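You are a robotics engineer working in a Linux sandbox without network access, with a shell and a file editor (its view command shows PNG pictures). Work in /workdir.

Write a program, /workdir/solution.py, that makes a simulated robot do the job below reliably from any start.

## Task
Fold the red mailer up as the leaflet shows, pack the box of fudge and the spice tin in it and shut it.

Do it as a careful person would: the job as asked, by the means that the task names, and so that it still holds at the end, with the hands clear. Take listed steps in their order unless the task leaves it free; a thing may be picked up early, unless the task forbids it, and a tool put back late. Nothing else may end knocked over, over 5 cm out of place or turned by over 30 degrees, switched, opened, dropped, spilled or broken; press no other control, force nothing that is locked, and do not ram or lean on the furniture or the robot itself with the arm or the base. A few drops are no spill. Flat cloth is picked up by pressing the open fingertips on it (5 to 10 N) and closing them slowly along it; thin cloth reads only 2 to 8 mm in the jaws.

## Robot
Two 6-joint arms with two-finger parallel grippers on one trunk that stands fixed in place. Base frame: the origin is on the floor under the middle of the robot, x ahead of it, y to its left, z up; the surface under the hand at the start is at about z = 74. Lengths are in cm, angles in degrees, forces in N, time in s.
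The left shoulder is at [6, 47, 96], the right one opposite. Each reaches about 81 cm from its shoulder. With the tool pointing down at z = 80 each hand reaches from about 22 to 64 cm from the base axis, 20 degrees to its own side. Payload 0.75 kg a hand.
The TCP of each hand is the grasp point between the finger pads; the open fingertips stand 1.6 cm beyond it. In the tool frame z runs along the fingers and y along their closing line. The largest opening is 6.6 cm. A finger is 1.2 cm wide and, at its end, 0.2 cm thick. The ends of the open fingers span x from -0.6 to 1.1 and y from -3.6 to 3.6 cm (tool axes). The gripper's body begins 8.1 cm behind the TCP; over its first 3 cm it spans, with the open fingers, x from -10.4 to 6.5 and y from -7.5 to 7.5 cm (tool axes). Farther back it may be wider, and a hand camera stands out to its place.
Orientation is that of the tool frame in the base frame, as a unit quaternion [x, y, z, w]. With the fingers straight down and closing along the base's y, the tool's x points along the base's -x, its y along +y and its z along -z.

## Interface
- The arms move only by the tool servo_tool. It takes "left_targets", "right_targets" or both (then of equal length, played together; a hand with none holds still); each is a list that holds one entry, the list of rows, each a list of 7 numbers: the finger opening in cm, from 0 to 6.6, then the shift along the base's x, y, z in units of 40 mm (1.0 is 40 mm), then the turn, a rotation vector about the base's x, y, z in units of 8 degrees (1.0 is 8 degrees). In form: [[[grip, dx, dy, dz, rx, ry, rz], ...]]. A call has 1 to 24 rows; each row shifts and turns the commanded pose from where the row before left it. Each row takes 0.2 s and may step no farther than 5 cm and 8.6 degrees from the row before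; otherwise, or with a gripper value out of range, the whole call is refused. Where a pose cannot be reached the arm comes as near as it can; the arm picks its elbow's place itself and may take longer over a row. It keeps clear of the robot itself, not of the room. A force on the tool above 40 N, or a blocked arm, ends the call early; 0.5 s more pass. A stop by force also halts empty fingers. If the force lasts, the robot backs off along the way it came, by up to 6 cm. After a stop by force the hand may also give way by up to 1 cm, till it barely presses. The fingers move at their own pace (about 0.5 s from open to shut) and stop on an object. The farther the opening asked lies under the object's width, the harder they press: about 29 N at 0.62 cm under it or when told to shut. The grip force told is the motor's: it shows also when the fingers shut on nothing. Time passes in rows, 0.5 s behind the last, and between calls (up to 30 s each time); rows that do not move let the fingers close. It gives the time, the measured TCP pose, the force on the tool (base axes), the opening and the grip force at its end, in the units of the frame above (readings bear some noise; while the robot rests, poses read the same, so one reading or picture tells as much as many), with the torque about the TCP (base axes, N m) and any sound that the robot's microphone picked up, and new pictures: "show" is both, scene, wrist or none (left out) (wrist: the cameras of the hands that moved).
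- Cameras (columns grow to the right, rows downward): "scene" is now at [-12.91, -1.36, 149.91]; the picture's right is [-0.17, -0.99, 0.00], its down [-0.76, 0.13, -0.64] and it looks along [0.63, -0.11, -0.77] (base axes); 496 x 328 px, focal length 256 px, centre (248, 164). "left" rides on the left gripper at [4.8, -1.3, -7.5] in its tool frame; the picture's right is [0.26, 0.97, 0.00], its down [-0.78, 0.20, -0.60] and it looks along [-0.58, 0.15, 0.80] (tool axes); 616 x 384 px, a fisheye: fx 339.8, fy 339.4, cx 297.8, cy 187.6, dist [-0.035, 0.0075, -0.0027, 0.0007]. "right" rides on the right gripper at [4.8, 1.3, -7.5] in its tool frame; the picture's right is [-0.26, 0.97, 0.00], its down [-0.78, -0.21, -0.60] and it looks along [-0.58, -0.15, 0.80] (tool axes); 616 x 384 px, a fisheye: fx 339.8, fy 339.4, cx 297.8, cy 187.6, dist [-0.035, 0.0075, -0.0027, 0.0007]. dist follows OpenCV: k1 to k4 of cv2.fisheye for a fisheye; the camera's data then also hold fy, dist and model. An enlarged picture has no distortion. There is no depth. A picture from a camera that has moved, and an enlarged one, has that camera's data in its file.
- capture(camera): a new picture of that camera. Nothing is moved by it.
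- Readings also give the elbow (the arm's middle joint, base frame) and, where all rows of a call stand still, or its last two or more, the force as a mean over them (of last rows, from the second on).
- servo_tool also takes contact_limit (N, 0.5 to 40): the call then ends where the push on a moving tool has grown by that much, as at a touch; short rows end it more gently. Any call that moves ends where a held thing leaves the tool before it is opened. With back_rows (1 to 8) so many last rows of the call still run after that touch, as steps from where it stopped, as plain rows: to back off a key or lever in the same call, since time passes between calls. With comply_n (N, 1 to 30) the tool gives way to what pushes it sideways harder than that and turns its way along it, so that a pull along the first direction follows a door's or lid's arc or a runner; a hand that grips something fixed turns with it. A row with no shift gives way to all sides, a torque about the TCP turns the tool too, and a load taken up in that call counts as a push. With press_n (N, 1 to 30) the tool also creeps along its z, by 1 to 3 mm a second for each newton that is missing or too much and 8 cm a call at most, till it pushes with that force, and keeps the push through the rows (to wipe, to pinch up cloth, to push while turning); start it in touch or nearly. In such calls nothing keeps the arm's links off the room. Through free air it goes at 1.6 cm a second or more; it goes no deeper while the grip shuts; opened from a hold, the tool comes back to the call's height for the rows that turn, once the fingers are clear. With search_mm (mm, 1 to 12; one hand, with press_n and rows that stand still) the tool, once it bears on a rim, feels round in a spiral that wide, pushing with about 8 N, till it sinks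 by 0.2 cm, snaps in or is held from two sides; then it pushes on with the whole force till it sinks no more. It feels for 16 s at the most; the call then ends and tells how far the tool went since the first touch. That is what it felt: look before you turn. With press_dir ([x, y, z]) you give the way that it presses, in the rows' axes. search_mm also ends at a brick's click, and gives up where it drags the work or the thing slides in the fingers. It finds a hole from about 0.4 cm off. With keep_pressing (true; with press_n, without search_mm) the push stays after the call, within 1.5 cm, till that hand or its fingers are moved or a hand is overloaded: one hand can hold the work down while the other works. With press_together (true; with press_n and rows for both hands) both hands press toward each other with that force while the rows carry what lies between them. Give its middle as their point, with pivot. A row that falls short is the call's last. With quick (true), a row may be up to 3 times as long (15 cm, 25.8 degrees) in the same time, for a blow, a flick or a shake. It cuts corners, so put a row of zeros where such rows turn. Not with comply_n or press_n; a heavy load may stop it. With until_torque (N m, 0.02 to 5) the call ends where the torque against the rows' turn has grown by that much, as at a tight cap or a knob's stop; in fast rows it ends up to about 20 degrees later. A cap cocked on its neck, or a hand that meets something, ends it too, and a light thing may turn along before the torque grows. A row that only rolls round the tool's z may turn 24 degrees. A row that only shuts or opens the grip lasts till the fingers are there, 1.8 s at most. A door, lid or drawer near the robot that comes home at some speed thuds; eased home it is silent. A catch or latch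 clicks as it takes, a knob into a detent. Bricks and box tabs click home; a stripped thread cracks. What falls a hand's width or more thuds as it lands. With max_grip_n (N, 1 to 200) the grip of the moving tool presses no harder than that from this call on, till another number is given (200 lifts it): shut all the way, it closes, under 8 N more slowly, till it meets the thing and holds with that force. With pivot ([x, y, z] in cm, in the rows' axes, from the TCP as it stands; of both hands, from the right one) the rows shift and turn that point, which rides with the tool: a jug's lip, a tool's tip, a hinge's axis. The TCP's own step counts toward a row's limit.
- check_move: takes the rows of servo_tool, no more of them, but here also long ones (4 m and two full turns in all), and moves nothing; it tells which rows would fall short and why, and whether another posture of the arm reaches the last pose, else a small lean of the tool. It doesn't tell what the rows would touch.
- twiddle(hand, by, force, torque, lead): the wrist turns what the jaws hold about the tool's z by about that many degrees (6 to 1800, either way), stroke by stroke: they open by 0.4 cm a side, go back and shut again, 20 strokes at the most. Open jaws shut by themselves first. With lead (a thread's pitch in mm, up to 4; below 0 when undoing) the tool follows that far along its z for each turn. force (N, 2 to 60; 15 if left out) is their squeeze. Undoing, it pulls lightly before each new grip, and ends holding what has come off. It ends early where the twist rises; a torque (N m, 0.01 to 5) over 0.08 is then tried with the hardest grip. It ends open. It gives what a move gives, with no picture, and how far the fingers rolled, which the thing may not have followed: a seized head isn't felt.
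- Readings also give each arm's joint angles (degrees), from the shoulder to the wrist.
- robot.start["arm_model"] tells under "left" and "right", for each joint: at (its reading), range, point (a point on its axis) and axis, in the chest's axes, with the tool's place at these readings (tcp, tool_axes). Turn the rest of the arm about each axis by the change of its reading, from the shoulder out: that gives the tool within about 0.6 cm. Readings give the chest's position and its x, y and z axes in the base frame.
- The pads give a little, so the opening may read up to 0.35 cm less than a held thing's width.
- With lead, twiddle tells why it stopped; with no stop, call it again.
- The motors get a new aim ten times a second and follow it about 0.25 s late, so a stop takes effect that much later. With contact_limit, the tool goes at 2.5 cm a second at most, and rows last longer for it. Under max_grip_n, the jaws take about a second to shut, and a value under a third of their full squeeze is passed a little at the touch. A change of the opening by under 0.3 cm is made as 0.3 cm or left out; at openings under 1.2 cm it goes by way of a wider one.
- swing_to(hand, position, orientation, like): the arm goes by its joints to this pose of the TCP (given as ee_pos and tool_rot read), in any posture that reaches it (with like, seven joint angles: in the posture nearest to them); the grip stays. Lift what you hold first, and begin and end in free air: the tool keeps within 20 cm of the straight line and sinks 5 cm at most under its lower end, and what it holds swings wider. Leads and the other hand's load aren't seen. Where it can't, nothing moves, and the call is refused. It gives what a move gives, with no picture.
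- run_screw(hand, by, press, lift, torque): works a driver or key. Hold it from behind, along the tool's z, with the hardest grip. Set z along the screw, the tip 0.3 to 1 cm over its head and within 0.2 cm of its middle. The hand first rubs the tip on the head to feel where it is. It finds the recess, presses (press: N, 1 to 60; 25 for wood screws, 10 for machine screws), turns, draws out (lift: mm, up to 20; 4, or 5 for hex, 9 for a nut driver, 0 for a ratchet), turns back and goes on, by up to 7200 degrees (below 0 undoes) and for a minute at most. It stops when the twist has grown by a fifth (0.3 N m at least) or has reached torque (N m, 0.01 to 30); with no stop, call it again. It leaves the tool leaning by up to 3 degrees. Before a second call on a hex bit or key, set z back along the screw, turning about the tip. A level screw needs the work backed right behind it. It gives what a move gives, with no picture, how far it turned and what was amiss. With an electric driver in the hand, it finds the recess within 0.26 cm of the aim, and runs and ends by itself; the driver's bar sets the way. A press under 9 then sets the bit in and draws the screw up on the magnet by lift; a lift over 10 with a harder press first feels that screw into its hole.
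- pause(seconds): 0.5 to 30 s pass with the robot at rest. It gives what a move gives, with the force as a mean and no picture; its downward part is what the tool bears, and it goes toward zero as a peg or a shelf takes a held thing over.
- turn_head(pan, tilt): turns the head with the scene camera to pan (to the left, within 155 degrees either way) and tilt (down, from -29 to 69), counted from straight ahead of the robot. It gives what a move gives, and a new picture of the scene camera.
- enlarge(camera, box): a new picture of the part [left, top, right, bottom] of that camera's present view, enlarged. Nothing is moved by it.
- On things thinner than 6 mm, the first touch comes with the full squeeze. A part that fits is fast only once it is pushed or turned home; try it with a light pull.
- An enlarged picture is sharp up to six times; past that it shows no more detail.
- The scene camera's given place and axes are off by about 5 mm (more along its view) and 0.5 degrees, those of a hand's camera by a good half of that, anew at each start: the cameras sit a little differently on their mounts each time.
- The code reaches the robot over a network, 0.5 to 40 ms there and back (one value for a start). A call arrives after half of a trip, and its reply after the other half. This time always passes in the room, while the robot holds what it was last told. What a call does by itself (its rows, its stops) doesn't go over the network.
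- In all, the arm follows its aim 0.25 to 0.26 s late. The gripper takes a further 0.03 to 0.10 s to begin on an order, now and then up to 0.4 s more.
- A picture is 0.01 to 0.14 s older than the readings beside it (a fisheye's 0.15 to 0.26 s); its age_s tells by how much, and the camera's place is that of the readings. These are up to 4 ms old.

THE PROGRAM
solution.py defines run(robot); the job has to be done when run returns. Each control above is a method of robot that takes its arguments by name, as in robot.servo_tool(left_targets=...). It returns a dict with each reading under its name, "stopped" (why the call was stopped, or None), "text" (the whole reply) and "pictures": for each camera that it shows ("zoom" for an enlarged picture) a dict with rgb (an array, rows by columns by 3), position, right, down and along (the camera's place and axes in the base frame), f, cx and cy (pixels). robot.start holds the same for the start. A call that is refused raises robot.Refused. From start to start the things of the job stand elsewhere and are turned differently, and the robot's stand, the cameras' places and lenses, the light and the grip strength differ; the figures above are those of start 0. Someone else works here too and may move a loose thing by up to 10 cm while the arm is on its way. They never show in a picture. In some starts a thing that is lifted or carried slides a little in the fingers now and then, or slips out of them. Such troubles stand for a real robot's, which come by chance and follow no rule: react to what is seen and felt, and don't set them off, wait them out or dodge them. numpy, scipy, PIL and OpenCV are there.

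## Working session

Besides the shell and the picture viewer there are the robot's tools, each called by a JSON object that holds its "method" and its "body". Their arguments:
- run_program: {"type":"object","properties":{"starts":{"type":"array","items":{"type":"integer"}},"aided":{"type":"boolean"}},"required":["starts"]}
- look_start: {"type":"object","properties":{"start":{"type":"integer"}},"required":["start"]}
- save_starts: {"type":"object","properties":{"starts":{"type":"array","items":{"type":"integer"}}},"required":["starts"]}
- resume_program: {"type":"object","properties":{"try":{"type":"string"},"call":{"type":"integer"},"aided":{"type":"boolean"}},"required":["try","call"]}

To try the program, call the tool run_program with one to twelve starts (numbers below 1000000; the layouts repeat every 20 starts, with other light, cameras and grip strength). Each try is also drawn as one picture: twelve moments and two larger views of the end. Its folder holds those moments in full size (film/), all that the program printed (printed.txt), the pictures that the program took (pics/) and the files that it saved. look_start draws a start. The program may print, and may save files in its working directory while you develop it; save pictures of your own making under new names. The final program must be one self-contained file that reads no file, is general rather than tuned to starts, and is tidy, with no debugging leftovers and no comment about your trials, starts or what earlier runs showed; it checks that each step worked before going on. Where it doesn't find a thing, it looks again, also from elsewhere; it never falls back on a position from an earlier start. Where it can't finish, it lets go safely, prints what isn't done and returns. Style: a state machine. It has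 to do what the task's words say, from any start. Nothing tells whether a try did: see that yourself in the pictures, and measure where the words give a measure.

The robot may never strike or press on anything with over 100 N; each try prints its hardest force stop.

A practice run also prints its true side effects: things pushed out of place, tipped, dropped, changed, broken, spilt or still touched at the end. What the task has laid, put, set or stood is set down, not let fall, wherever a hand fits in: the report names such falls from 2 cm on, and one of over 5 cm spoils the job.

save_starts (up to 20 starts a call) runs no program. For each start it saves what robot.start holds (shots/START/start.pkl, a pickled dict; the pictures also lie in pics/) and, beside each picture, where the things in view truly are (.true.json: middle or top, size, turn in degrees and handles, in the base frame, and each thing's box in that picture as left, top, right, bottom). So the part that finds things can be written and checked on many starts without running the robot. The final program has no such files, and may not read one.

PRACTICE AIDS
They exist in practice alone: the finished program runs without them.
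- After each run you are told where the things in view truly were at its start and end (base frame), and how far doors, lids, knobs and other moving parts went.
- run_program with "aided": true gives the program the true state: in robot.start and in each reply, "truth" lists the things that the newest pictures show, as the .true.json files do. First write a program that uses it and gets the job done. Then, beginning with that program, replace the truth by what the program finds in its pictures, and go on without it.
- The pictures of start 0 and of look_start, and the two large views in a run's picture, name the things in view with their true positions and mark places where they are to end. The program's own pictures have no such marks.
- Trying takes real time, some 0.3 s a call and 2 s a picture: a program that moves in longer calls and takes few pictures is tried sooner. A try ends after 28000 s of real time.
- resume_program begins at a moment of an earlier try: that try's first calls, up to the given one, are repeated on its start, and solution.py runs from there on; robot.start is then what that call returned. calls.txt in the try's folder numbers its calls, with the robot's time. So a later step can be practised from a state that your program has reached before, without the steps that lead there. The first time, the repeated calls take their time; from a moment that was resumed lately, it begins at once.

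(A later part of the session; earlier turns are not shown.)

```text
truly, parts that move: red mailer right inner wall turns from 90 (shut) to 0 (open) degrees: 0 at the start, -0.1 to 107.1 on the way, 92.6 at the end; red mailer right wall top turns from 90 (shut) to 0 (open) degrees: 0 at the start, -0.1 to 99.4 on the way, 86.7 at the end; red mailer right outer wall turns from 90 (shut) to 0 (open) degrees: -0 at the start, -0.2 to 90.5 on the way, 89.6 at the end; red mailer back wall turns from 90 (shut) to 0 (open) degrees: -0 at the start, -0 to 91.2 on the way, 89.4 at the end; red mailer front wall turns from 90 (shut) to 0 (open) degrees: 0 at the start, 0 to 143.3 on the way, 89.5 at the end; red mailer left outer wall turns from 90 (shut) to 0 (open) degrees: -0 at the start, -0.1 to 90.5 on the way, 89.6 at the end; red mailer right front ear turns from 90 (shut) to 0 (open) degrees: -0 at the start, -19.2 to 172 on the way, 89.5 at the end; red mailer left back ear turns from 90 (shut) to 0 (open) degrees: 0 at the start, 0 to 164.8 on the way, 89.5 at the end

start 73: the program ran to its end; ended at 991 s after 585 calls; force stops 0; side effects: none; picture: runs/048_start73/film.png
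truly, at the start (base frame, cm): red mailer middle [33.2, 8.8, 74.1], turned -50.0 degrees; box of fudge middle [48.3, -19.4, 74.9], turned 10.0 degrees; red mailer inside top [33.5, 9.1, 74.3], turned -50.0 degrees; spice tin middle [59.1, -10.1, 74.9], turned -24.0 degrees; red mailer back wall middle [39.9, 14.4, 74.1], turned to -0.0 degrees (shut 90.0, open 0.0); red mailer front wall middle [26.5, 3.3, 74.1], turned to 0.0 degrees (shut 90.0, open 0.0); red mailer left outer wall middle [25.5, 18.2, 74.1], turned to -0.0 degrees (shut 90.0, open 0.0); red mailer left back ear middle [32.8, 22.6, 74.1], turned to 0.0 degrees (shut 90.0, open 0.0); red mailer right outer wall middle [40.9, -0.5, 74.1], turned to -0.0 degrees (shut 90.0, open 0.0); red mailer right back ear middle [46.7, 5.9, 74.1], turned to 0.0 degrees (shut 90.0, open 0.0); red mailer lid middle [46.4, 19.8, 74.1], turned to -0.0 degrees (shut 90.0, open 0.0); red mailer left front ear middle [19.7, 11.8, 74.1], turned to -0.0 degrees (shut 90.0, open 0.0); red mailer left wall top middle [23.2, 20.9, 74.1], turned to 0.0 degrees (shut 90.0, open 0.0); red mailer right front ear middle [33.5, -5.0, 74.1], turned to -0.0 degrees (shut 90.0, open 0.0); red mailer right wall top middle [43.2, -3.3, 74.1], turned to 0.0 degrees (shut 90.0, open 0.0); red mailer left lid wing middle [40.0, 27.5, 74.1], turned to 0.0 degrees (shut 90.0, open 0.0)
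truly, at the end (base frame, cm): red mailer middle [35.6, 2.9, 74.1], turned -89.0 degrees; red mailer inside top [36.0, 2.9, 74.3], turned -89.0 degrees; red mailer right wall top middle [35.8, -5.6, 80.7], turned to 80.4 degrees (shut 90.0, open 0.0); red mailer right front ear middle [32.8, -5.7, 77.3], turned to 89.5 degrees (shut 90.0, open 0.0); red mailer right outer wall middle [35.8, -6.0, 77.4], turned to 89.6 degrees (shut 90.0, open 0.0); red mailer right inner wall middle [35.8, -5.3, 77.6], turned to 98.9 degrees (shut 90.0, open 0.0); red mailer right lid wing middle [35.9, -4.3, 78.1], turned to 103.3 degrees (shut 90.0, open 0.0); red mailer left wall top middle [35.5, 11.4, 80.7], turned to 82.4 degrees (shut 90.0, open 0.0); red mailer right back ear middle [38.8, -5.6, 77.2], turned to 89.5 degrees (shut 90.0, open 0.0); red mailer left outer wall middle [35.5, 11.7, 77.4], turned to 89.6 degrees (shut 90.0, open 0.0); red mailer left front ear middle [32.4, 11.3, 77.3], turned to 89.5 degrees (shut 90.0, open 0.0); red mailer left inner wall middle [35.5, 11.0, 77.5], turned to 96.9 degrees (shut 90.0, open 0.0); red mailer left lid wing middle [35.6, 10.5, 78.0], turned to 91.4 degrees (shut 90.0, open 0.0); red mailer left back ear middle [38.4, 11.5, 77.2], turned to 89.5 degrees (shut 90.0, open 0.0); red mailer lid middle [35.7, 2.9, 80.4], turned to 91.5 degrees (shut 90.0, open 0.0); red mailer front wall middle [30.2, 2.8, 77.4], turned to 89.3 degrees (shut 90.0, open 0.0)
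truly, parts that move: red mailer back wall turns from 90 (shut) to 0 (open) degrees: -0 at the start, -0 to 91.2 on the way, 91 at the end; red mailer front wall turns from 90 (shut) to 0 (open) degrees: 0 at the start, 0 to 144.3 on the way, 89.3 at the end; red mailer left outer wall turns from 90 (shut) to 0 (open) degrees: -0 at the start, -0.1 to 90.4 on the way, 89.6 at the end; red mailer left back ear turns from 90 (shut) to 0 (open) degrees: 0 at the start, 0 to 164.4 on the way, 89.5 at the end; red mailer right outer wall turns from 90 (shut) to 0 (open) degrees: -0 at the start, -0.1 to 90.4 on the way, 89.6 at the end; red mailer right back ear turns from 90 (shut) to 0 (open) degrees: 0 at the start, 0 to 162.6 on the way, 89.5 at the end; red mailer lid turns from 90 (shut) to 0 (open) degrees: -0 at the start, -1.3 to 91.5 on the way, 91.5 at the end; red mailer left front ear turns from 90 (shut) to 0 (open) degrees: -0 at the start, -21.8 to 172 on the way, 89.5 at the end

start 75: the program ran to its end; ended at 1011 s after 610 calls; force stops 0; side effects: none; picture: runs/048_start75/film.png
truly, at the start (base frame, cm): red mailer middle [26.7, 21.4, 74.1], turned -89.0 degrees; box of fudge middle [33.9, -5.0, 74.9], turned 44.0 degrees; red mailer inside top [27.1, 21.4, 74.3], turned -89.0 degrees; spice tin middle [52.4, 3.9, 74.9], turned 64.0 degrees; red mailer left back ear middle [35.0, 32.5, 74.1], turned to 0.0 degrees (shut 90.0, open 0.0); red mailer left lid wing middle [43.6, 31.9, 74.1], turned to 0.0 degrees (shut 90.0, open 0.0); red mailer right inner wall middle [27.1, 2.2, 74.1], turned to 0.0 degrees (shut 90.0, open 0.0); red mailer left inner wall middle [26.3, 40.6, 74.1], turned to 0.0 degrees (shut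 90.0, open 0.0); red mailer left wall top middle [26.3, 37.1, 74.1], turned to 0.0 degrees (shut 90.0, open 0.0); red mailer right wall top middle [27.0, 5.7, 74.1], turned to 0.0 degrees (shut 90.0, open 0.0); red mailer right back ear middle [35.4, 10.7, 74.1], turned to 0.0 degrees (shut 90.0, open 0.0); red mailer left outer wall middle [26.4, 33.5, 74.1], turned to -0.0 degrees (shut 90.0, open 0.0); red mailer right outer wall middle [26.9, 9.3, 74.1], turned to -0.0 degrees (shut 90.0, open 0.0); red mailer right lid wing middle [44.0, 11.7, 74.1], turned to 0.0 degrees (shut 90.0, open 0.0); red mailer lid middle [43.8, 21.8, 74.1], turned to -0.0 degrees (shut 90.0, open 0.0); red mailer back wall middle [35.3, 21.6, 74.1], turned to -0.0 degrees (shut 90.0, open 0.0)
truly, at the end (base frame, cm): red mailer middle [34.8, 12.2, 74.1], turned -84.0 degrees; box of fudge middle [32.0, 25.5, 74.9], turned 7.0 degrees; red mailer inside top [35.2, 12.2, 74.3], turned -84.0 degrees; spice tin middle [39.0, 41.5, 74.9], turned 130.0 degrees; red mailer left lid wing middle [39.2, 22.8, 85.9], turned to 0.2 degrees (shut 90.0, open 0.0); red mailer left wall top middle [33.9, 20.7, 80.7], turned to 81.6 degrees (shut 90.0, open 0.0); red mailer left outer wall middle [33.8, 21.0, 77.4], turned to 89.6 degrees (shut 90.0, open 0.0); red mailer left inner wall middle [33.9, 20.3, 77.6], turned to 97.7 degrees (shut 90.0, open 0.0); red mailer tuck flap middle [40.4, 12.8, 94.0], turned to 0.0 degrees (shut 90.0, open 0.0); red mailer left back ear middle [36.9, 21.0, 77.3], turned to 89.5 degrees (shut 90.0, open 0.0); red mailer lid middle [40.3, 12.8, 85.9], turned to -0.0 degrees (shut 90.0, open 0.0); red mailer front wall middle [29.4, 11.6, 77.4], turned to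 89.2 degrees (shut 90.0, open 0.0); red mailer back wall middle [40.2, 12.8, 77.4], turned to 89.4 degrees (shut 90.0, open 0.0); red mailer right lid wing middle [41.3, 2.7, 85.9], turned to 0.2 degrees (shut 90.0, open 0.0); red mailer right wall top middle [35.7, 3.7, 80.7], turned to 80.6 degrees (shut 90.0, open 0.0); red mailer right outer wall middle [35.7, 3.4, 77.4], turned to 89.6 degrees (shut 90.0, open 0.0)
truly, parts that move: red mailer left back ear turns from 90 (shut) to 0 (open) degrees: 0 at the start, 0 to 163.7 on the way, 89.5 at the end; red mailer left lid wing turns from 90 (shut) to 0 (open) degrees: 0 at the start, 0 to 0.3 on the way, 0.2 at the end; red mailer right inner wall turns from 90 (shut) to 0 (open) degrees: 0 at the start, 0 to 109.3 on the way, 98.6 at the end; red mailer left inner wall turns from 90 (shut) to 0 (open) degrees: 0 at the start, 0 to 110.3 on the way, 97.7 at the end; red mailer left wall top turns from 90 (shut) to 0 (open) degrees: 0 at the start, -1 to 98.3 on the way, 81.6 at the end; red mailer right wall top turns from 90 (shut) to 0 (open) degrees: 0 at the start, -0.2 to 99.4 on the way, 80.6 at the end; red mailer right back ear turns from 90 (shut) to 0 (open) degrees: 0 at the start, 0 to 162.6 on the way, 89.5 at the end; red mailer left outer wall turns from 90 (shut) to 0 (open) degrees: -0 at the start, -0 to 90.4 on the way, 89.6 at the end

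start 76: the program ran to its end; ended at 1191 s after 689 calls; force stops 0; side effects: none; picture: runs/048_start76/film.png
truly, at the start (base frame, cm): red mailer middle [30.0, 19.6, 74.1], turned -69.0 degrees; box of fudge middle [51.1, -2.8, 74.9], turned -153.0 degrees; red mailer inside top [30.3, 19.8, 74.3], turned -69.0 degrees; spice tin middle [48.5, -12.3, 74.9], turned -79.0 degrees; red mailer back wall middle [38.1, 22.7, 74.1], turned to -0.0 degrees (shut 90.0, open 0.0); red mailer lid middle [46.0, 25.7, 74.1], turned to -0.0 degrees (shut 90.0, open 0.0); red mailer left back ear middle [34.1, 32.8, 74.1], turned to 0.0 degrees (shut 90.0, open 0.0); red mailer left lid wing middle [42.4, 35.1, 74.1], turned to 0.0 degrees (shut 90.0, open 0.0); red mailer tuck flap middle [53.6, 28.6, 74.1], turned to -0.0 degrees (shut 90.0, open 0.0); red mailer left outer wall middle [25.7, 30.9, 74.1], turned to -0.0 degrees (shut 90.0, open 0.0); red mailer right lid wing middle [49.6, 16.3, 74.1], turned to 0.0 degrees (shut 90.0, open 0.0); red mailer right back ear middle [41.8, 12.5, 74.1], turned to 0.0 degrees (shut 90.0, open 0.0); red mailer left wall top middle [24.4, 34.3, 74.1], turned to 0.0 degrees (shut 90.0, open 0.0); red mailer left inner wall middle [23.1, 37.6, 74.1], turned to 0.0 degrees (shut 90.0, open 0.0); red mailer right outer wall middle [34.2, 8.3, 74.1], turned to -0.0 degrees (shut 90.0, open 0.0); red mailer front wall middle [21.9, 16.6, 74.1], turned to 0.0 degrees (shut 90.0, open 0.0)
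truly, at the end (base frame, cm): red mailer middle [38.3, 8.7, 74.1], turned -90.0 degrees; box of fudge middle [38.4, 12.7, 75.2], turned -2.0 degrees; red mailer inside top [38.7, 8.7, 74.3], turned -90.0 degrees; spice tin middle [38.5, 5.7, 75.2], turned -30.0 degrees; red mailer left wall top middle [38.4, 17.2, 80.7], turned to 82.1 degrees (shut 90.0, open 0.0); red mailer left outer wall middle [38.4, 17.6, 77.4], turned to 89.6 degrees (shut 90.0, open 0.0); red mailer left inner wall middle [38.4, 16.8, 77.5], turned to 97.3 degrees (shut 90.0, open 0.0); red mailer left lid wing middle [38.5, 16.3, 78.0], turned to 91.9 degrees (shut 90.0, open 0.0); red mailer left back ear middle [41.3, 17.2, 77.2], turned to 89.5 degrees (shut 90.0, open 0.0); red mailer right wall top middle [38.3, 0.2, 80.7], turned to 80.7 degrees (shut 90.0, open 0.0); red mailer lid middle [38.4, 8.7, 80.4], turned to 91.5 degrees (shut 90.0, open 0.0); red mailer front wall middle [32.9, 8.7, 77.4], turned to 89.3 degrees (shut 90.0, open 0.0); red mailer tuck flap middle [33.2, 8.7, 77.3], turned to 88.1 degrees (shut 90.0, open 0.0); red mailer right outer wall middle [38.3, -0.2, 77.4], turned to 89.6 degrees (shut 90.0, open 0.0); red mailer right inner wall middle [38.3, 0.6, 77.6], turned to 98.5 degrees (shut 90.0, open 0.0); red mailer right lid wing middle [38.4, 1.5, 78.1], turned to 103.2 degrees (shut 90.0, open 0.0)
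truly, parts that move: red mailer back wall turns from 90 (shut) to 0 (open) degrees: -0 at the start, -0 to 91.2 on the way, 91.1 at the end; red mailer lid turns from 90 (shut) to 0 (open) degrees: -0 at the start, -0.4 to 91.5 on the way, 91.5 at the end; red mailer left back ear turns from 90 (shut) to 0 (open) degrees: 0 at the start, 0 to 163.7 on the way, 89.5 at the end; red mailer left lid wing turns from 90 (shut) to 0 (open) degrees: 0 at the start, 0 to 172 on the way, 91.9 at the end; red mailer tuck flap turns from 90 (shut) to 0 (open) degrees: -0 at the start, -0 to 115 on the way, 88.1 at the end; red mailer left outer wall turns from 90 (shut) to 0 (open) degrees: -0 at the start, -0 to 90.4 on the way, 89.6 at the end; red mailer right lid wing turns from 90 (shut) to 0 (open) degrees: 0 at the start, 0 to 172 on the way, 103.2 at the end; red mailer right back ear turns from 90 (shut) to 0 (open) degrees: 0 at the start, 0 to 164.6 on the way, 89.9 at the end

start 98: the program ran to its end; ended at 1170 s after 678 calls; force stops 0; side effects: none; picture: runs/048_start98/film.png
truly, at the start (base frame, cm): red mailer middle [34.2, 13.7, 74.1], turned -103.0 degrees; box of fudge middle [38.4, -12.9, 74.9], turned -23.0 degrees; red mailer inside top [34.6, 13.6, 74.3], turned -103.0 degrees; spice tin middle [53.7, -12.4, 74.9], turned 63.0 degrees; red mailer left outer wall middle [37.0, 25.4, 74.1], turned to -0.0 degrees (shut 90.0, open 0.0); red mailer left wall top middle [37.9, 28.9, 74.1], turned to 0.0 degrees (shut 90.0, open 0.0); red mailer left front ear middle [28.5, 26.2, 74.1], turned to -0.0 degrees (shut 90.0, open 0.0); red mailer left back ear middle [45.0, 22.3, 74.1], turned to 0.0 degrees (shut 90.0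, open 0.0); red mailer left inner wall middle [38.7, 32.3, 74.1], turned to 0.0 degrees (shut 90.0, open 0.0); red mailer front wall middle [25.9, 15.6, 74.1], turned to -0.0 degrees (shut 90.0, open 0.0); red mailer back wall middle [42.7, 11.7, 74.1], turned to -0.0 degrees (shut 90.0, open 0.0); red mailer left lid wing middle [53.3, 19.5, 74.1], turned to 0.0 degrees (shut 90.0, open 0.0); red mailer lid middle [50.9, 9.7, 74.1], turned to -0.0 degrees (shut 90.0, open 0.0); red mailer right outer wall middle [31.5, 1.9, 74.1], turned to -0.0 degrees (shut 90.0, open 0.0); red mailer right front ear middle [23.5, 5.0, 74.1], turned to -0.0 degrees (shut 90.0, open 0.0); red mailer right back ear middle [40.0, 1.1, 74.1], turned to 0.0 degrees (shut 90.0, open 0.0)
truly, at the end (base frame, cm): red mailer middle [35.8, 2.2, 74.1], turned -91.0 degrees; box of fudge middle [36.1, 6.0, 75.2], turned -3.0 degrees; red mailer inside top [36.2, 2.2, 74.3], turned -91.0 degrees; red mailer right wall top middle [35.6, -6.3, 80.7], turned to 80.6 degrees (shut 90.0, open 0.0); red mailer right front ear middle [32.6, -6.2, 77.3], turned to 89.5 degrees (shut 90.0, open 0.0); red mailer right outer wall middle [35.6, -6.6, 77.4], turned to 89.6 degrees (shut 90.0, open 0.0); red mailer right inner wall middle [35.6, -5.9, 77.6], turned to 98.7 degrees (shut 90.0, open 0.0); red mailer right lid wing middle [35.8, -4.9, 78.1], turned to 103.2 degrees (shut 90.0, open 0.0); red mailer right back ear middle [38.6, -6.4, 77.2], turned to 89.5 degrees (shut 90.0, open 0.0); red mailer left wall top middle [36.0, 10.7, 80.7], turned to 82.9 degrees (shut 90.0, open 0.0); red mailer left outer wall middle [36.0, 11.1, 77.4], turned to 89.6 degrees (shut 90.0, open 0.0); red mailer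 left inner wall middle [36.0, 10.4, 77.5], turned to 96.5 degrees (shut 90.0, open 0.0); red mailer left lid wing middle [36.2, 9.8, 78.0], turned to 92.4 degrees (shut 90.0, open 0.0); red mailer lid middle [35.9, 2.2, 80.4], turned to 91.5 degrees (shut 90.0, open 0.0); red mailer left back ear middle [39.0, 10.7, 77.2], turned to 89.5 degrees (shut 90.0, open 0.0); red mailer front wall middle [30.4, 2.3, 77.4], turned to 89.3 degrees (shut 90.0, open 0.0)
truly, parts that move: red mailer left outer wall turns from 90 (shut) to 0 (open) degrees: -0 at the start, -0 to 90.4 on the way, 89.6 at the end; red mailer left wall top turns from 90 (shut) to 0 (open) degrees: 0 at the start, -0.4 to 99.9 on the way, 82.9 at the end; red mailer left front ear turns from 90 (shut) to 0 (open) degrees: -0 at the start, -38.9 to 172 on the way, 89.5 at the end; red mailer left back ear turns from 90 (shut) to 0 (open) degrees: 0 at the start, 0 to 167 on the way, 89.5 at the end; red mailer left inner wall turns from 90 (shut) to 0 (open) degrees: 0 at the start, 0 to 100.2 on the way, 96.5 at the end; red mailer front wall turns from 90 (shut) to 0 (open) degrees: -0 at the start, -0 to 149.6 on the way, 89.3 at the end; red mailer back wall turns from 90 (shut) to 0 (open) degrees: -0 at the start, -0 to 91.2 on the way, 91 at the end; red mailer left lid wing turns from 90 (shut) to 0 (open) degrees: 0 at the start, -0.1 to 172 on the way, 92.4 at the end

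start 79: the program ran to its end; ended at 1304 s after 731 calls; force stops 0; side effects: none; picture: runs/048_start79/film.png
truly, at the start (base frame, cm): red mailer middle [28.2, 21.5, 74.1], turned -79.0 degrees; box of fudge middle [31.6, -6.5, 74.9], turned -3.0 degrees; red mailer inside top [28.6, 21.6, 74.3], turned -79.0 degrees; spice tin middle [50.5, -0.5, 74.9], turned 63.0 degrees; red mailer left back ear middle [34.5, 33.8, 74.1], turned to 0.0 degrees (shut 90.0, open 0.0); red mailer back wall middle [36.7, 23.1, 74.1], turned to -0.0 degrees (shut 90.0, open 0.0); red mailer left outer wall middle [25.9, 33.4, 74.1], turned to -0.0 degrees (shut 90.0, open 0.0); red mailer left lid wing middle [43.2, 34.6, 74.1], turned to 0.0 degrees (shut 90.0, open 0.0); red mailer lid middle [45.0, 24.7, 74.1], turned to -0.0 degrees (shut 90.0, open 0.0); red mailer left wall top middle [25.3, 36.9, 74.1], turned to 0.0 degrees (shut 90.0, open 0.0); red mailer left inner wall middle [24.6, 40.4, 74.1], turned to 0.0 degrees (shut 90.0, open 0.0); red mailer right inner wall middle [31.7, 2.6, 74.1], turned to 0.0 degrees (shut 90.0, open 0.0); red mailer right back ear middle [38.5, 12.4, 74.1], turned to 0.0 degrees (shut 90.0, open 0.0); red mailer left front ear middle [17.8, 30.6, 74.1], turned to -0.0 degrees (shut 90.0, open 0.0); red mailer front wall middle [19.7, 19.9, 74.1], turned to 0.0 degrees (shut 90.0, open 0.0); red mailer right wall top middle [31.1, 6.1, 74.1], turned to 0.0 degrees (shut 90.0, open 0.0)
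truly, at the end (base frame, cm): red mailer middle [35.3, 12.4, 74.1], turned -87.0 degrees; box of fudge middle [35.4, 16.2, 75.2], turned -179.0 degrees; red mailer inside top [35.7, 12.4, 74.3], turned -87.0 degrees; spice tin middle [35.6, 9.2, 75.2], turned 60.0 degrees; red mailer left wall top middle [34.9, 20.9, 80.7], turned to 83.5 degrees (shut 90.0, open 0.0); red mailer left outer wall middle [34.9, 21.2, 77.4], turned to 89.6 degrees (shut 90.0, open 0.0); red mailer left lid wing middle [35.1, 20.0, 78.0], turned to 92.4 degrees (shut 90.0, open 0.0); red mailer left inner wall middle [34.9, 20.5, 77.5], turned to 95.8 degrees (shut 90.0, open 0.0); red mailer left back ear middle [37.9, 21.0, 77.2], turned to 89.5 degrees (shut 90.0, open 0.0); red mailer lid middle [35.4, 12.4, 80.4], turned to 91.5 degrees (shut 90.0, open 0.0); red mailer front wall middle [29.9, 12.1, 77.4], turned to 89.3 degrees (shut 90.0, open 0.0); red mailer tuck flap middle [30.2, 12.1, 77.3], turned to 88.1 degrees (shut 90.0, open 0.0); red mailer back wall middle [40.7, 12.6, 77.4], turned to 91.0 degrees (shut 90.0, open 0.0); red mailer right wall top middle [35.7, 3.9, 80.7], turned to 80.6 degrees (shut 90.0, open 0.0); red mailer right lid wing middle [35.8, 5.2, 78.1], turned to 103.2 degrees (shut 90.0, open 0.0); red mailer right front ear middle [32.7, 3.7, 77.3], turned to 89.5 degrees (shut 90.0, open 0.0)
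truly, parts that move: red mailer left back ear turns from 90 (shut) to 0 (open) degrees: 0 at the start, 0 to 163.7 on the way, 89.5 at the end; red mailer back wall turns from 90 (shut) to 0 (open) degrees: -0 at the start, -0 to 91.2 on the way, 91 at the end; red mailer left outer wall turns from 90 (shut) to 0 (open) degrees: -0 at the start, -0.1 to 90.5 on the way, 89.6 at the end; red mailer left lid wing turns from 90 (shut) to 0 (open) degrees: 0 at the start, -0.3 to 172 on the way, 92.4 at the end; red mailer lid turns from 90 (shut) to 0 (open) degrees: -0 at the start, -1.2 to 91.5 on the way, 91.5 at the end; red mailer left wall top turns from 90 (shut) to 0 (open) degrees: 0 at the start, -1 to 98.4 on the way, 83.5 at the end; red mailer left inner wall turns from 90 (shut) to 0 (open) degrees: 0 at the start, 0 to 106.9 on the way, 95.8 at the end; red mailer right inner wall turns from 90 (shut) to 0 (open) degrees: 0 at the start, 0 to 100 on the way, 98.7 at the end

start 44: the program ran to its end; ended at 1495 s after 862 calls; force stops 1, the hardest at 40 N; side effects: none; picture: runs/048_start44/film.png
truly, at the start (base frame, cm): red mailer middle [24.3, 5.7, 74.1], turned -100.0 degrees; box of fudge middle [46.7, -13.1, 74.9], turned 52.0 degrees; red mailer inside top [24.6, 5.6, 74.3], turned -100.0 degrees; spice tin middle [35.0, -18.5, 74.9], turned -111.0 degrees; red mailer right lid wing middle [39.4, -7.3, 74.1], turned to 0.0 degrees (shut 90.0, open 0.0); red mailer left back ear middle [34.5, 14.9, 74.1], turned to 0.0 degrees (shut 90.0, open 0.0); red mailer right back ear middle [30.7, -6.5, 74.1], turned to 0.0 degrees (shut 90.0, open 0.0); red mailer left outer wall middle [26.4, 17.6, 74.1], turned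 to -0.0 degrees (shut 90.0, open 0.0); red mailer back wall middle [32.8, 4.1, 74.1], turned to -0.0 degrees (shut 90.0, open 0.0); red mailer left lid wing middle [42.9, 12.6, 74.1], turned to 0.0 degrees (shut 90.0, open 0.0); red mailer left wall top middle [27.0, 21.1, 74.1], turned to 0.0 degrees (shut 90.0, open 0.0); red mailer right inner wall middle [20.9, -13.2, 74.1], turned to 0.0 degrees (shut 90.0, open 0.0); red mailer left inner wall middle [27.6, 24.6, 74.1], turned to 0.0 degrees (shut 90.0, open 0.0); red mailer lid middle [41.1, 2.6, 74.1], turned to -0.0 degrees (shut 90.0, open 0.0); red mailer right wall top middle [21.5, -9.8, 74.1], turned to 0.0 degrees (shut 90.0, open 0.0); red mailer right outer wall middle [22.1, -6.2, 74.1], turned to -0.0 degrees (shut 90.0, open 0.0)
truly, at the end (base frame, cm): red mailer middle [40.1, -0.4, 74.1], turned -94.0 degrees; box of fudge middle [40.2, 3.8, 75.2], turned -6.0 degrees; red mailer inside top [40.5, -0.4, 74.3], turned -94.0 degrees; spice tin middle [39.6, -3.4, 75.2], turned -139.0 degrees; red mailer right wall top middle [39.5, -8.9, 80.7], turned to 80.4 degrees (shut 90.0, open 0.0); red mailer right lid wing middle [39.3, -7.5, 81.7], turned to 102.8 degrees (shut 90.0, open 0.0); red mailer right front ear middle [36.6, -8.6, 77.2], turned to 89.5 degrees (shut 90.0, open 0.0); red mailer right outer wall middle [39.5, -9.2, 77.4], turned to 89.7 degrees (shut 90.0, open 0.0); red mailer right inner wall middle [39.5, -8.5, 77.6], turned to 98.9 degrees (shut 90.0, open 0.0); red mailer tuck flap middle [34.0, 0.1, 86.1], turned to 44.6 degrees (shut 90.0, open 0.0); red mailer right back ear middle [42.5, -9.1, 77.2], turned to 89.6 degrees (shut 90.0, open 0.0); red mailer lid middle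 [41.1, -0.4, 83.6], turned to 54.3 degrees (shut 90.0, open 0.0); red mailer front wall middle [34.8, 0.0, 77.4], turned to 90.7 degrees (shut 90.0, open 0.0); red mailer left wall top middle [40.8, 8.1, 80.7], turned to 81.4 degrees (shut 90.0, open 0.0); red mailer left lid wing middle [40.3, 7.3, 81.7], turned to 91.2 degrees (shut 90.0, open 0.0); red mailer left outer wall middle [40.8, 8.5, 77.4], turned to 89.6 degrees (shut 90.0, open 0.0)
truly, parts that move: red mailer right lid wing turns from 90 (shut) to 0 (open) degrees: 0 at the start, 0 to 172 on the way, 102.8 at the end; red mailer left back ear turns from 90 (shut) to 0 (open) degrees: 0 at the start, 0 to 167 on the way, 89.5 at the end; red mailer right back ear turns from 90 (shut) to 0 (open) degrees: 0 at the start, 0 to 167 on the way, 89.6 at the end; red mailer left outer wall turns from 90 (shut) to 0 (open) degrees: -0 at the start, -1.3 to 90.4 on the way, 89.6 at the end; red mailer back wall turns from 90 (shut) to 0 (open) degrees: -0 at the start, -0 to 91.2 on the way, 91 at the end; red mailer left lid wing turns from 90 (shut) to 0 (open) degrees: 0 at the start, 0 to 172 on the way, 91.2 at the end; red mailer left wall top turns from 90 (shut) to 0 (open) degrees: 0 at the start, 0 to 98.7 on the way, 81.4 at the end; red mailer right inner wall turns from 90 (shut) to 0 (open) degrees: 0 at the start, -32.6 to 109.6 on the way, 98.9 at the end

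start 49: the program ran to its end; ended at 117 s after 76 calls; force stops 0; side effects: none; picture: runs/048_start49/film.png
truly, at the start (base frame, cm): red mailer middle [35.1, 18.1, 74.1], turned -123.0 degrees; box of fudge middle [41.1, -9.7, 74.9], turned 100.0 degrees; red mailer inside top [35.4, 17.9, 74.3], turned -123.0 degrees; spice tin middle [53.4, -7.6, 74.9], turned -18.0 degrees; red mailer left inner wall middle [45.6, 34.2, 74.1], turned to 0.0 degrees (shut 90.0, open 0.0); red mailer left wall top middle [43.6, 31.2, 74.1], turned to 0.0 degrees (shut 90.0, open 0.0); red mailer left outer wall middle [41.7, 28.2, 74.1], turned to -0.0 degrees (shut 90.0, open 0.0); red mailer left front ear middle [33.9, 31.9, 74.1], turned to -0.0 degrees (shut 90.0, open 0.0); red mailer left back ear middle [48.1, 22.6, 74.1], turned to 0.0 degrees (shut 90.0, open 0.0); red mailer right inner wall middle [24.5, 2.0, 74.1], turned to 0.0 degrees (shut 90.0, open 0.0); red mailer front wall middle [27.8, 22.8, 74.1], turned to 0.0 degrees (shut 90.0, open 0.0); red mailer left lid wing middle [54.9, 17.2, 74.1], turned to 0.0 degrees (shut 90.0, open 0.0); red mailer right wall top middle [26.5, 5.0, 74.1], turned to 0.0 degrees (shut 90.0, open 0.0); red mailer back wall middle [42.3, 13.4, 74.1], turned to -0.0 degrees (shut 90.0, open 0.0); red mailer right back ear middle [36.2, 4.3, 74.1], turned to 0.0 degrees (shut 90.0, open 0.0); red mailer right outer wall middle [28.4, 8.0, 74.1], turned to -0.0 degrees (shut 90.0, open 0.0)
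truly, at the end (base frame, cm): red mailer middle [35.1, 18.1, 74.1], turned -123.0 degrees; box of fudge middle [54.7, 39.1, 74.9], turned 141.0 degrees; red mailer inside top [35.4, 17.9, 74.3], turned -123.0 degrees; spice tin middle [63.2, -6.2, 74.9], turned -15.0 degrees; red mailer left front ear middle [33.9, 31.9, 74.1], turned to -0.0 degrees (shut 90.0, open 0.0); red mailer front wall middle [27.8, 22.8, 74.1], turned to 0.0 degrees (shut 90.0, open 0.0); red mailer left outer wall middle [41.7, 28.2, 74.1], turned to -0.0 degrees (shut 90.0, open 0.0); red mailer left wall top middle [43.6, 31.2, 74.1], turned to 0.0 degrees (shut 90.0, open 0.0); red mailer left inner wall middle [45.6, 34.2, 74.1], turned to 0.0 degrees (shut 90.0, open 0.0); red mailer left back ear middle [48.1, 22.6, 74.1], turned to 0.0 degrees (shut 90.0, open 0.0); red mailer right front ear middle [22.0, 13.6, 74.1], turned to -0.0 degrees (shut 90.0, open 0.0); red mailer back wall middle [42.3, 13.4, 74.1], turned to -0.0 degrees (shut 90.0, open 0.0); red mailer right outer wall middle [28.4, 8.0, 74.1], turned to -0.0 degrees (shut 90.0, open 0.0); red mailer right inner wall middle [24.5, 2.0, 74.1], turned to 0.0 degrees (shut 90.0, open 0.0); red mailer right lid wing middle [43.9, 0.3, 74.1], turned to 0.0 degrees (shut 90.0, open 0.0); red mailer right back ear middle [36.2, 4.3, 74.1], turned to 0.0 degrees (shut 90.0, open 0.0)
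truly, parts that move: red mailer left inner wall turns from 90 (shut) to 0 (open) degrees: 0 at the start, 0 to 0 on the way, 0 at the end; red mailer left wall top turns from 90 (shut) to 0 (open) degrees: 0 at the start, 0 to 0 on the way, 0 at the end; red mailer left outer wall turns from 90 (shut) to 0 (open) degrees: -0 at the start, -0 to -0 on the way, -0 at the end; red mailer left front ear turns from 90 (shut) to 0 (open) degrees: -0 at the start, -0 to -0 on the way, -0 at the end; red mailer left back ear turns from 90 (shut) to 0 (open) degrees: 0 at the start, 0 to 0 on the way, 0 at the end; red mailer right inner wall turns from 90 (shut) to 0 (open) degrees: 0 at the start, 0 to 0 on the way, 0 at the end; red mailer front wall turns from 90 (shut) to 0 (open) degrees: 0 at the start, 0 to 0 on the way, 0 at the end; red mailer left lid wing turns from 90 (shut) to 0 (open) degrees: 0 at the start, 0 to 0 on the way, 0 at the end

start 25: the program ran to its end; ended at 2371 s after 1173 calls; force stops 0; side effects: none; picture: runs/048_start25/film.png
truly, at the start (base frame, cm): red mailer middle [30.0, 9.6, 74.1], turned -55.0 degrees; box of fudge middle [42.2, -18.6, 74.9], turned -20.0 degrees; red mailer inside top [30.3, 9.9, 74.3], turned -55.0 degrees; spice tin middle [54.0, -5.1, 74.9], turned -6.0 degrees; red mailer back wall middle [37.1, 14.7, 74.1], turned to -0.0 degrees (shut 90.0, open 0.0); red mailer lid middle [44.0, 19.6, 74.1], turned to -0.0 degrees (shut 90.0, open 0.0); red mailer left back ear middle [30.6, 23.4, 74.1], turned to 0.0 degrees (shut 90.0, open 0.0); red mailer left lid wing middle [38.1, 27.8, 74.1], turned to 0.0 degrees (shut 90.0, open 0.0); red mailer right front ear middle [29.3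, -4.2, 74.1], turned to -0.0 degrees (shut 90.0, open 0.0); red mailer right back ear middle [43.2, 5.7, 74.1], turned to 0.0 degrees (shut 90.0, open 0.0); red mailer right inner wall middle [41.1, -6.0, 74.1], turned to 0.0 degrees (shut 90.0, open 0.0); red mailer right lid wing middle [49.8, 11.3, 74.1], turned to 0.0 degrees (shut 90.0, open 0.0); red mailer right wall top middle [39.1, -3.2, 74.1], turned to 0.0 degrees (shut 90.0, open 0.0); red mailer tuck flap middle [50.6, 24.3, 74.1], turned to -0.0 degrees (shut 90.0, open 0.0); red mailer right outer wall middle [37.0, -0.2, 74.1], turned to -0.0 degrees (shut 90.0, open 0.0); red mailer left outer wall middle [23.0, 19.5, 74.1], turned to -0.0 degrees (shut 90.0, open 0.0)
truly, at the end (base frame, cm): red mailer middle [35.9, -0.7, 74.1], turned -90.0 degrees; box of fudge middle [36.1, 4.5, 75.2], turned -179.0 degrees; red mailer inside top [36.3, -0.7, 74.3], turned -90.0 degrees; spice tin middle [36.2, -2.9, 75.2], turned -41.0 degrees; red mailer right lid wing middle [41.3, -10.8, 85.9], turned to 0.3 degrees (shut 90.0, open 0.0); red mailer right wall top middle [35.9, -9.2, 80.7], turned to 80.6 degrees (shut 90.0, open 0.0); red mailer right outer wall middle [35.9, -9.5, 77.4], turned to 89.6 degrees (shut 90.0, open 0.0); red mailer right inner wall middle [35.9, -8.8, 77.6], turned to 98.7 degrees (shut 90.0, open 0.0); red mailer right back ear middle [38.9, -9.2, 77.3], turned to 89.5 degrees (shut 90.0, open 0.0); red mailer tuck flap middle [41.3, -0.7, 94.0], turned to 0.0 degrees (shut 90.0, open 0.0); red mailer lid middle [41.3, -0.7, 85.9], turned to 0.0 degrees (shut 90.0, open 0.0); red mailer left lid wing middle [41.4, 9.4, 85.9], turned to 0.2 degrees (shut 90.0, open 0.0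); red mailer front wall middle [30.5, -0.7, 77.4], turned to 89.7 degrees (shut 90.0, open 0.0); red mailer left wall top middle [36.0, 7.8, 80.7], turned to 86.3 degrees (shut 90.0, open 0.0); red mailer back wall middle [41.3, -0.7, 77.4], turned to 89.9 degrees (shut 90.0, open 0.0); red mailer left outer wall middle [36.0, 8.2, 77.4], turned to 89.6 degrees (shut 90.0, open 0.0)
truly, parts that move: red mailer back wall turns from 90 (shut) to 0 (open) degrees: -0 at the start, -0.1 to 90.7 on the way, 89.9 at the end; red mailer lid turns from 90 (shut) to 0 (open) degrees: -0 at the start, -0 to 0.2 on the way, 0 at the end; red mailer left back ear turns from 90 (shut) to 0 (open) degrees: 0 at the start, 0 to 168.7 on the way, 89.5 at the end; red mailer left lid wing turns from 90 (shut) to 0 (open) degrees: 0 at the start, 0 to 0.3 on the way, 0.2 at the end; red mailer right front ear turns from 90 (shut) to 0 (open) degrees: -0 at the start, -43.6 to 172 on the way, 89.5 at the end; red mailer right back ear turns from 90 (shut) to 0 (open) degrees: 0 at the start, 0 to 164.7 on the way, 89.5 at the end; red mailer right inner wall turns from 90 (shut) to 0 (open) degrees: 0 at the start, 0 to 98.8 on the way, 98.7 at the end; red mailer right lid wing turns from 90 (shut) to 0 (open) degrees: 0 at the start, 0 to 0.4 on the way, 0.3 at the end

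start 28: the program ran to its end; ended at 1162 s after 669 calls; force stops 0; side effects: none; picture: runs/048_start28/film.png
truly, at the start (base frame, cm): red mailer middle [28.2, -2.3, 74.1], turned -119.0 degrees; box of fudge middle [24.6, -32.7, 74.9], turned 44.0 degrees; red mailer inside top [28.5, -2.5, 74.3], turned -119.0 degrees; spice tin middle [42.5, -28.7, 74.9], turned 133.0 degrees; red mailer left back ear middle [40.9, 3.2, 74.1], turned to 0.0 degrees (shut 90.0, open 0.0); leaflet middle [60.0, -36.0, 87.3], turned -135.0 degrees; red mailer back wall middle [35.8, -6.4, 74.1], turned to -0.0 degrees (shut 90.0, open 0.0); red mailer left outer wall middle [34.0, 8.4, 74.1], turned to -0.0 degrees (shut 90.0, open 0.0); red mailer left wall top middle [35.7, 11.5, 74.1], turned to 0.0 degrees (shut 90.0, open 0.0); red mailer left lid wing middle [48.1, -1.6, 74.1], turned to 0.0 degrees (shut 90.0, open 0.0); red mailer lid middle [43.2, -10.5, 74.1], turned to -0.0 degrees (shut 90.0, open 0.0); red mailer left inner wall middle [37.4, 14.6, 74.1], turned to 0.0 degrees (shut 90.0, open 0.0); red mailer left front ear middle [25.9, 11.4, 74.1], turned to -0.0 degrees (shut 90.0, open 0.0); red mailer right lid wing middle [38.4, -19.3, 74.1], turned to 0.0 degrees (shut 90.0, open 0.0); red mailer front wall middle [20.6, 1.9, 74.1], turned to 0.0 degrees (shut 90.0, open 0.0); red mailer right back ear middle [30.4, -15.9, 74.1], turned to 0.0 degrees (shut 90.0, open 0.0)
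truly, at the end (base frame, cm): red mailer middle [35.8, 2.5, 74.1], turned -97.0 degrees; red mailer inside top [36.2, 2.4, 74.3], turned -97.0 degrees; red mailer right wall top middle [34.8, -6.0, 80.6], turned to 93.8 degrees (shut 90.0, open 0.0); red mailer right outer wall middle [34.7, -6.3, 77.4], turned to 89.6 degrees (shut 90.0, open 0.0); red mailer right front ear middle [31.7, -5.6, 77.3], turned to 89.5 degrees (shut 90.0, open 0.0); red mailer right inner wall middle [34.8, -5.6, 77.4], turned to 85.6 degrees (shut 90.0, open 0.0); red mailer right lid wing middle [35.1, -4.6, 78.1], turned to 103.3 degrees (shut 90.0, open 0.0); red mailer right back ear middle [37.7, -6.3, 77.2], turned to 89.5 degrees (shut 90.0, open 0.0); red mailer left wall top middle [36.9, 10.9, 80.7], turned to 82.5 degrees (shut 90.0, open 0.0); red mailer left front ear middle [33.9, 11.3, 77.3], turned to 89.5 degrees (shut 90.0, open 0.0); red mailer left outer wall middle [37.0, 11.3, 77.4], turned to 89.6 degrees (shut 90.0, open 0.0); red mailer left inner wall middle [36.9, 10.6, 77.5], turned to 96.8 degrees (shut 90.0, open 0.0); red mailer left lid wing middle [37.0, 10.1, 78.0], turned to 91.3 degrees (shut 90.0, open 0.0); red mailer lid middle [35.9, 2.5, 80.4], turned to 91.5 degrees (shut 90.0, open 0.0); red mailer left back ear middle [39.9, 10.6, 77.2], turned to 89.5 degrees (shut 90.0, open 0.0); red mailer front wall middle [30.5, 3.2, 77.4], turned to 89.3 degrees (shut 90.0, open 0.0)
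truly, parts that move: red mailer left back ear turns from 90 (shut) to 0 (open) degrees: 0 at the start, 0 to 163 on the way, 89.5 at the end; red mailer back wall turns from 90 (shut) to 0 (open) degrees: -0 at the start, -0.2 to 91.2 on the way, 91.1 at the end; red mailer left outer wall turns from 90 (shut) to 0 (open) degrees: -0 at the start, -0.3 to 90.4 on the way, 89.6 at the end; red mailer left wall top turns from 90 (shut) to 0 (open) degrees: 0 at the start, -0.1 to 98.5 on the way, 82.5 at the end; red mailer left lid wing turns from 90 (shut) to 0 (open) degrees: 0 at the start, -0.2 to 172 on the way, 91.3 at the end; red mailer lid turns from 90 (shut) to 0 (open) degrees: -0 at the start, -0.8 to 91.5 on the way, 91.5 at the end; red mailer left inner wall turns from 90 (shut) to 0 (open) degrees: 0 at the start, 0 to 107.4 on the way, 96.8 at the end; red mailer left front ear turns from 90 (shut) to 0 (open) degrees: -0 at the start, -27.9 to 172 on the way, 89.5 at the end
```

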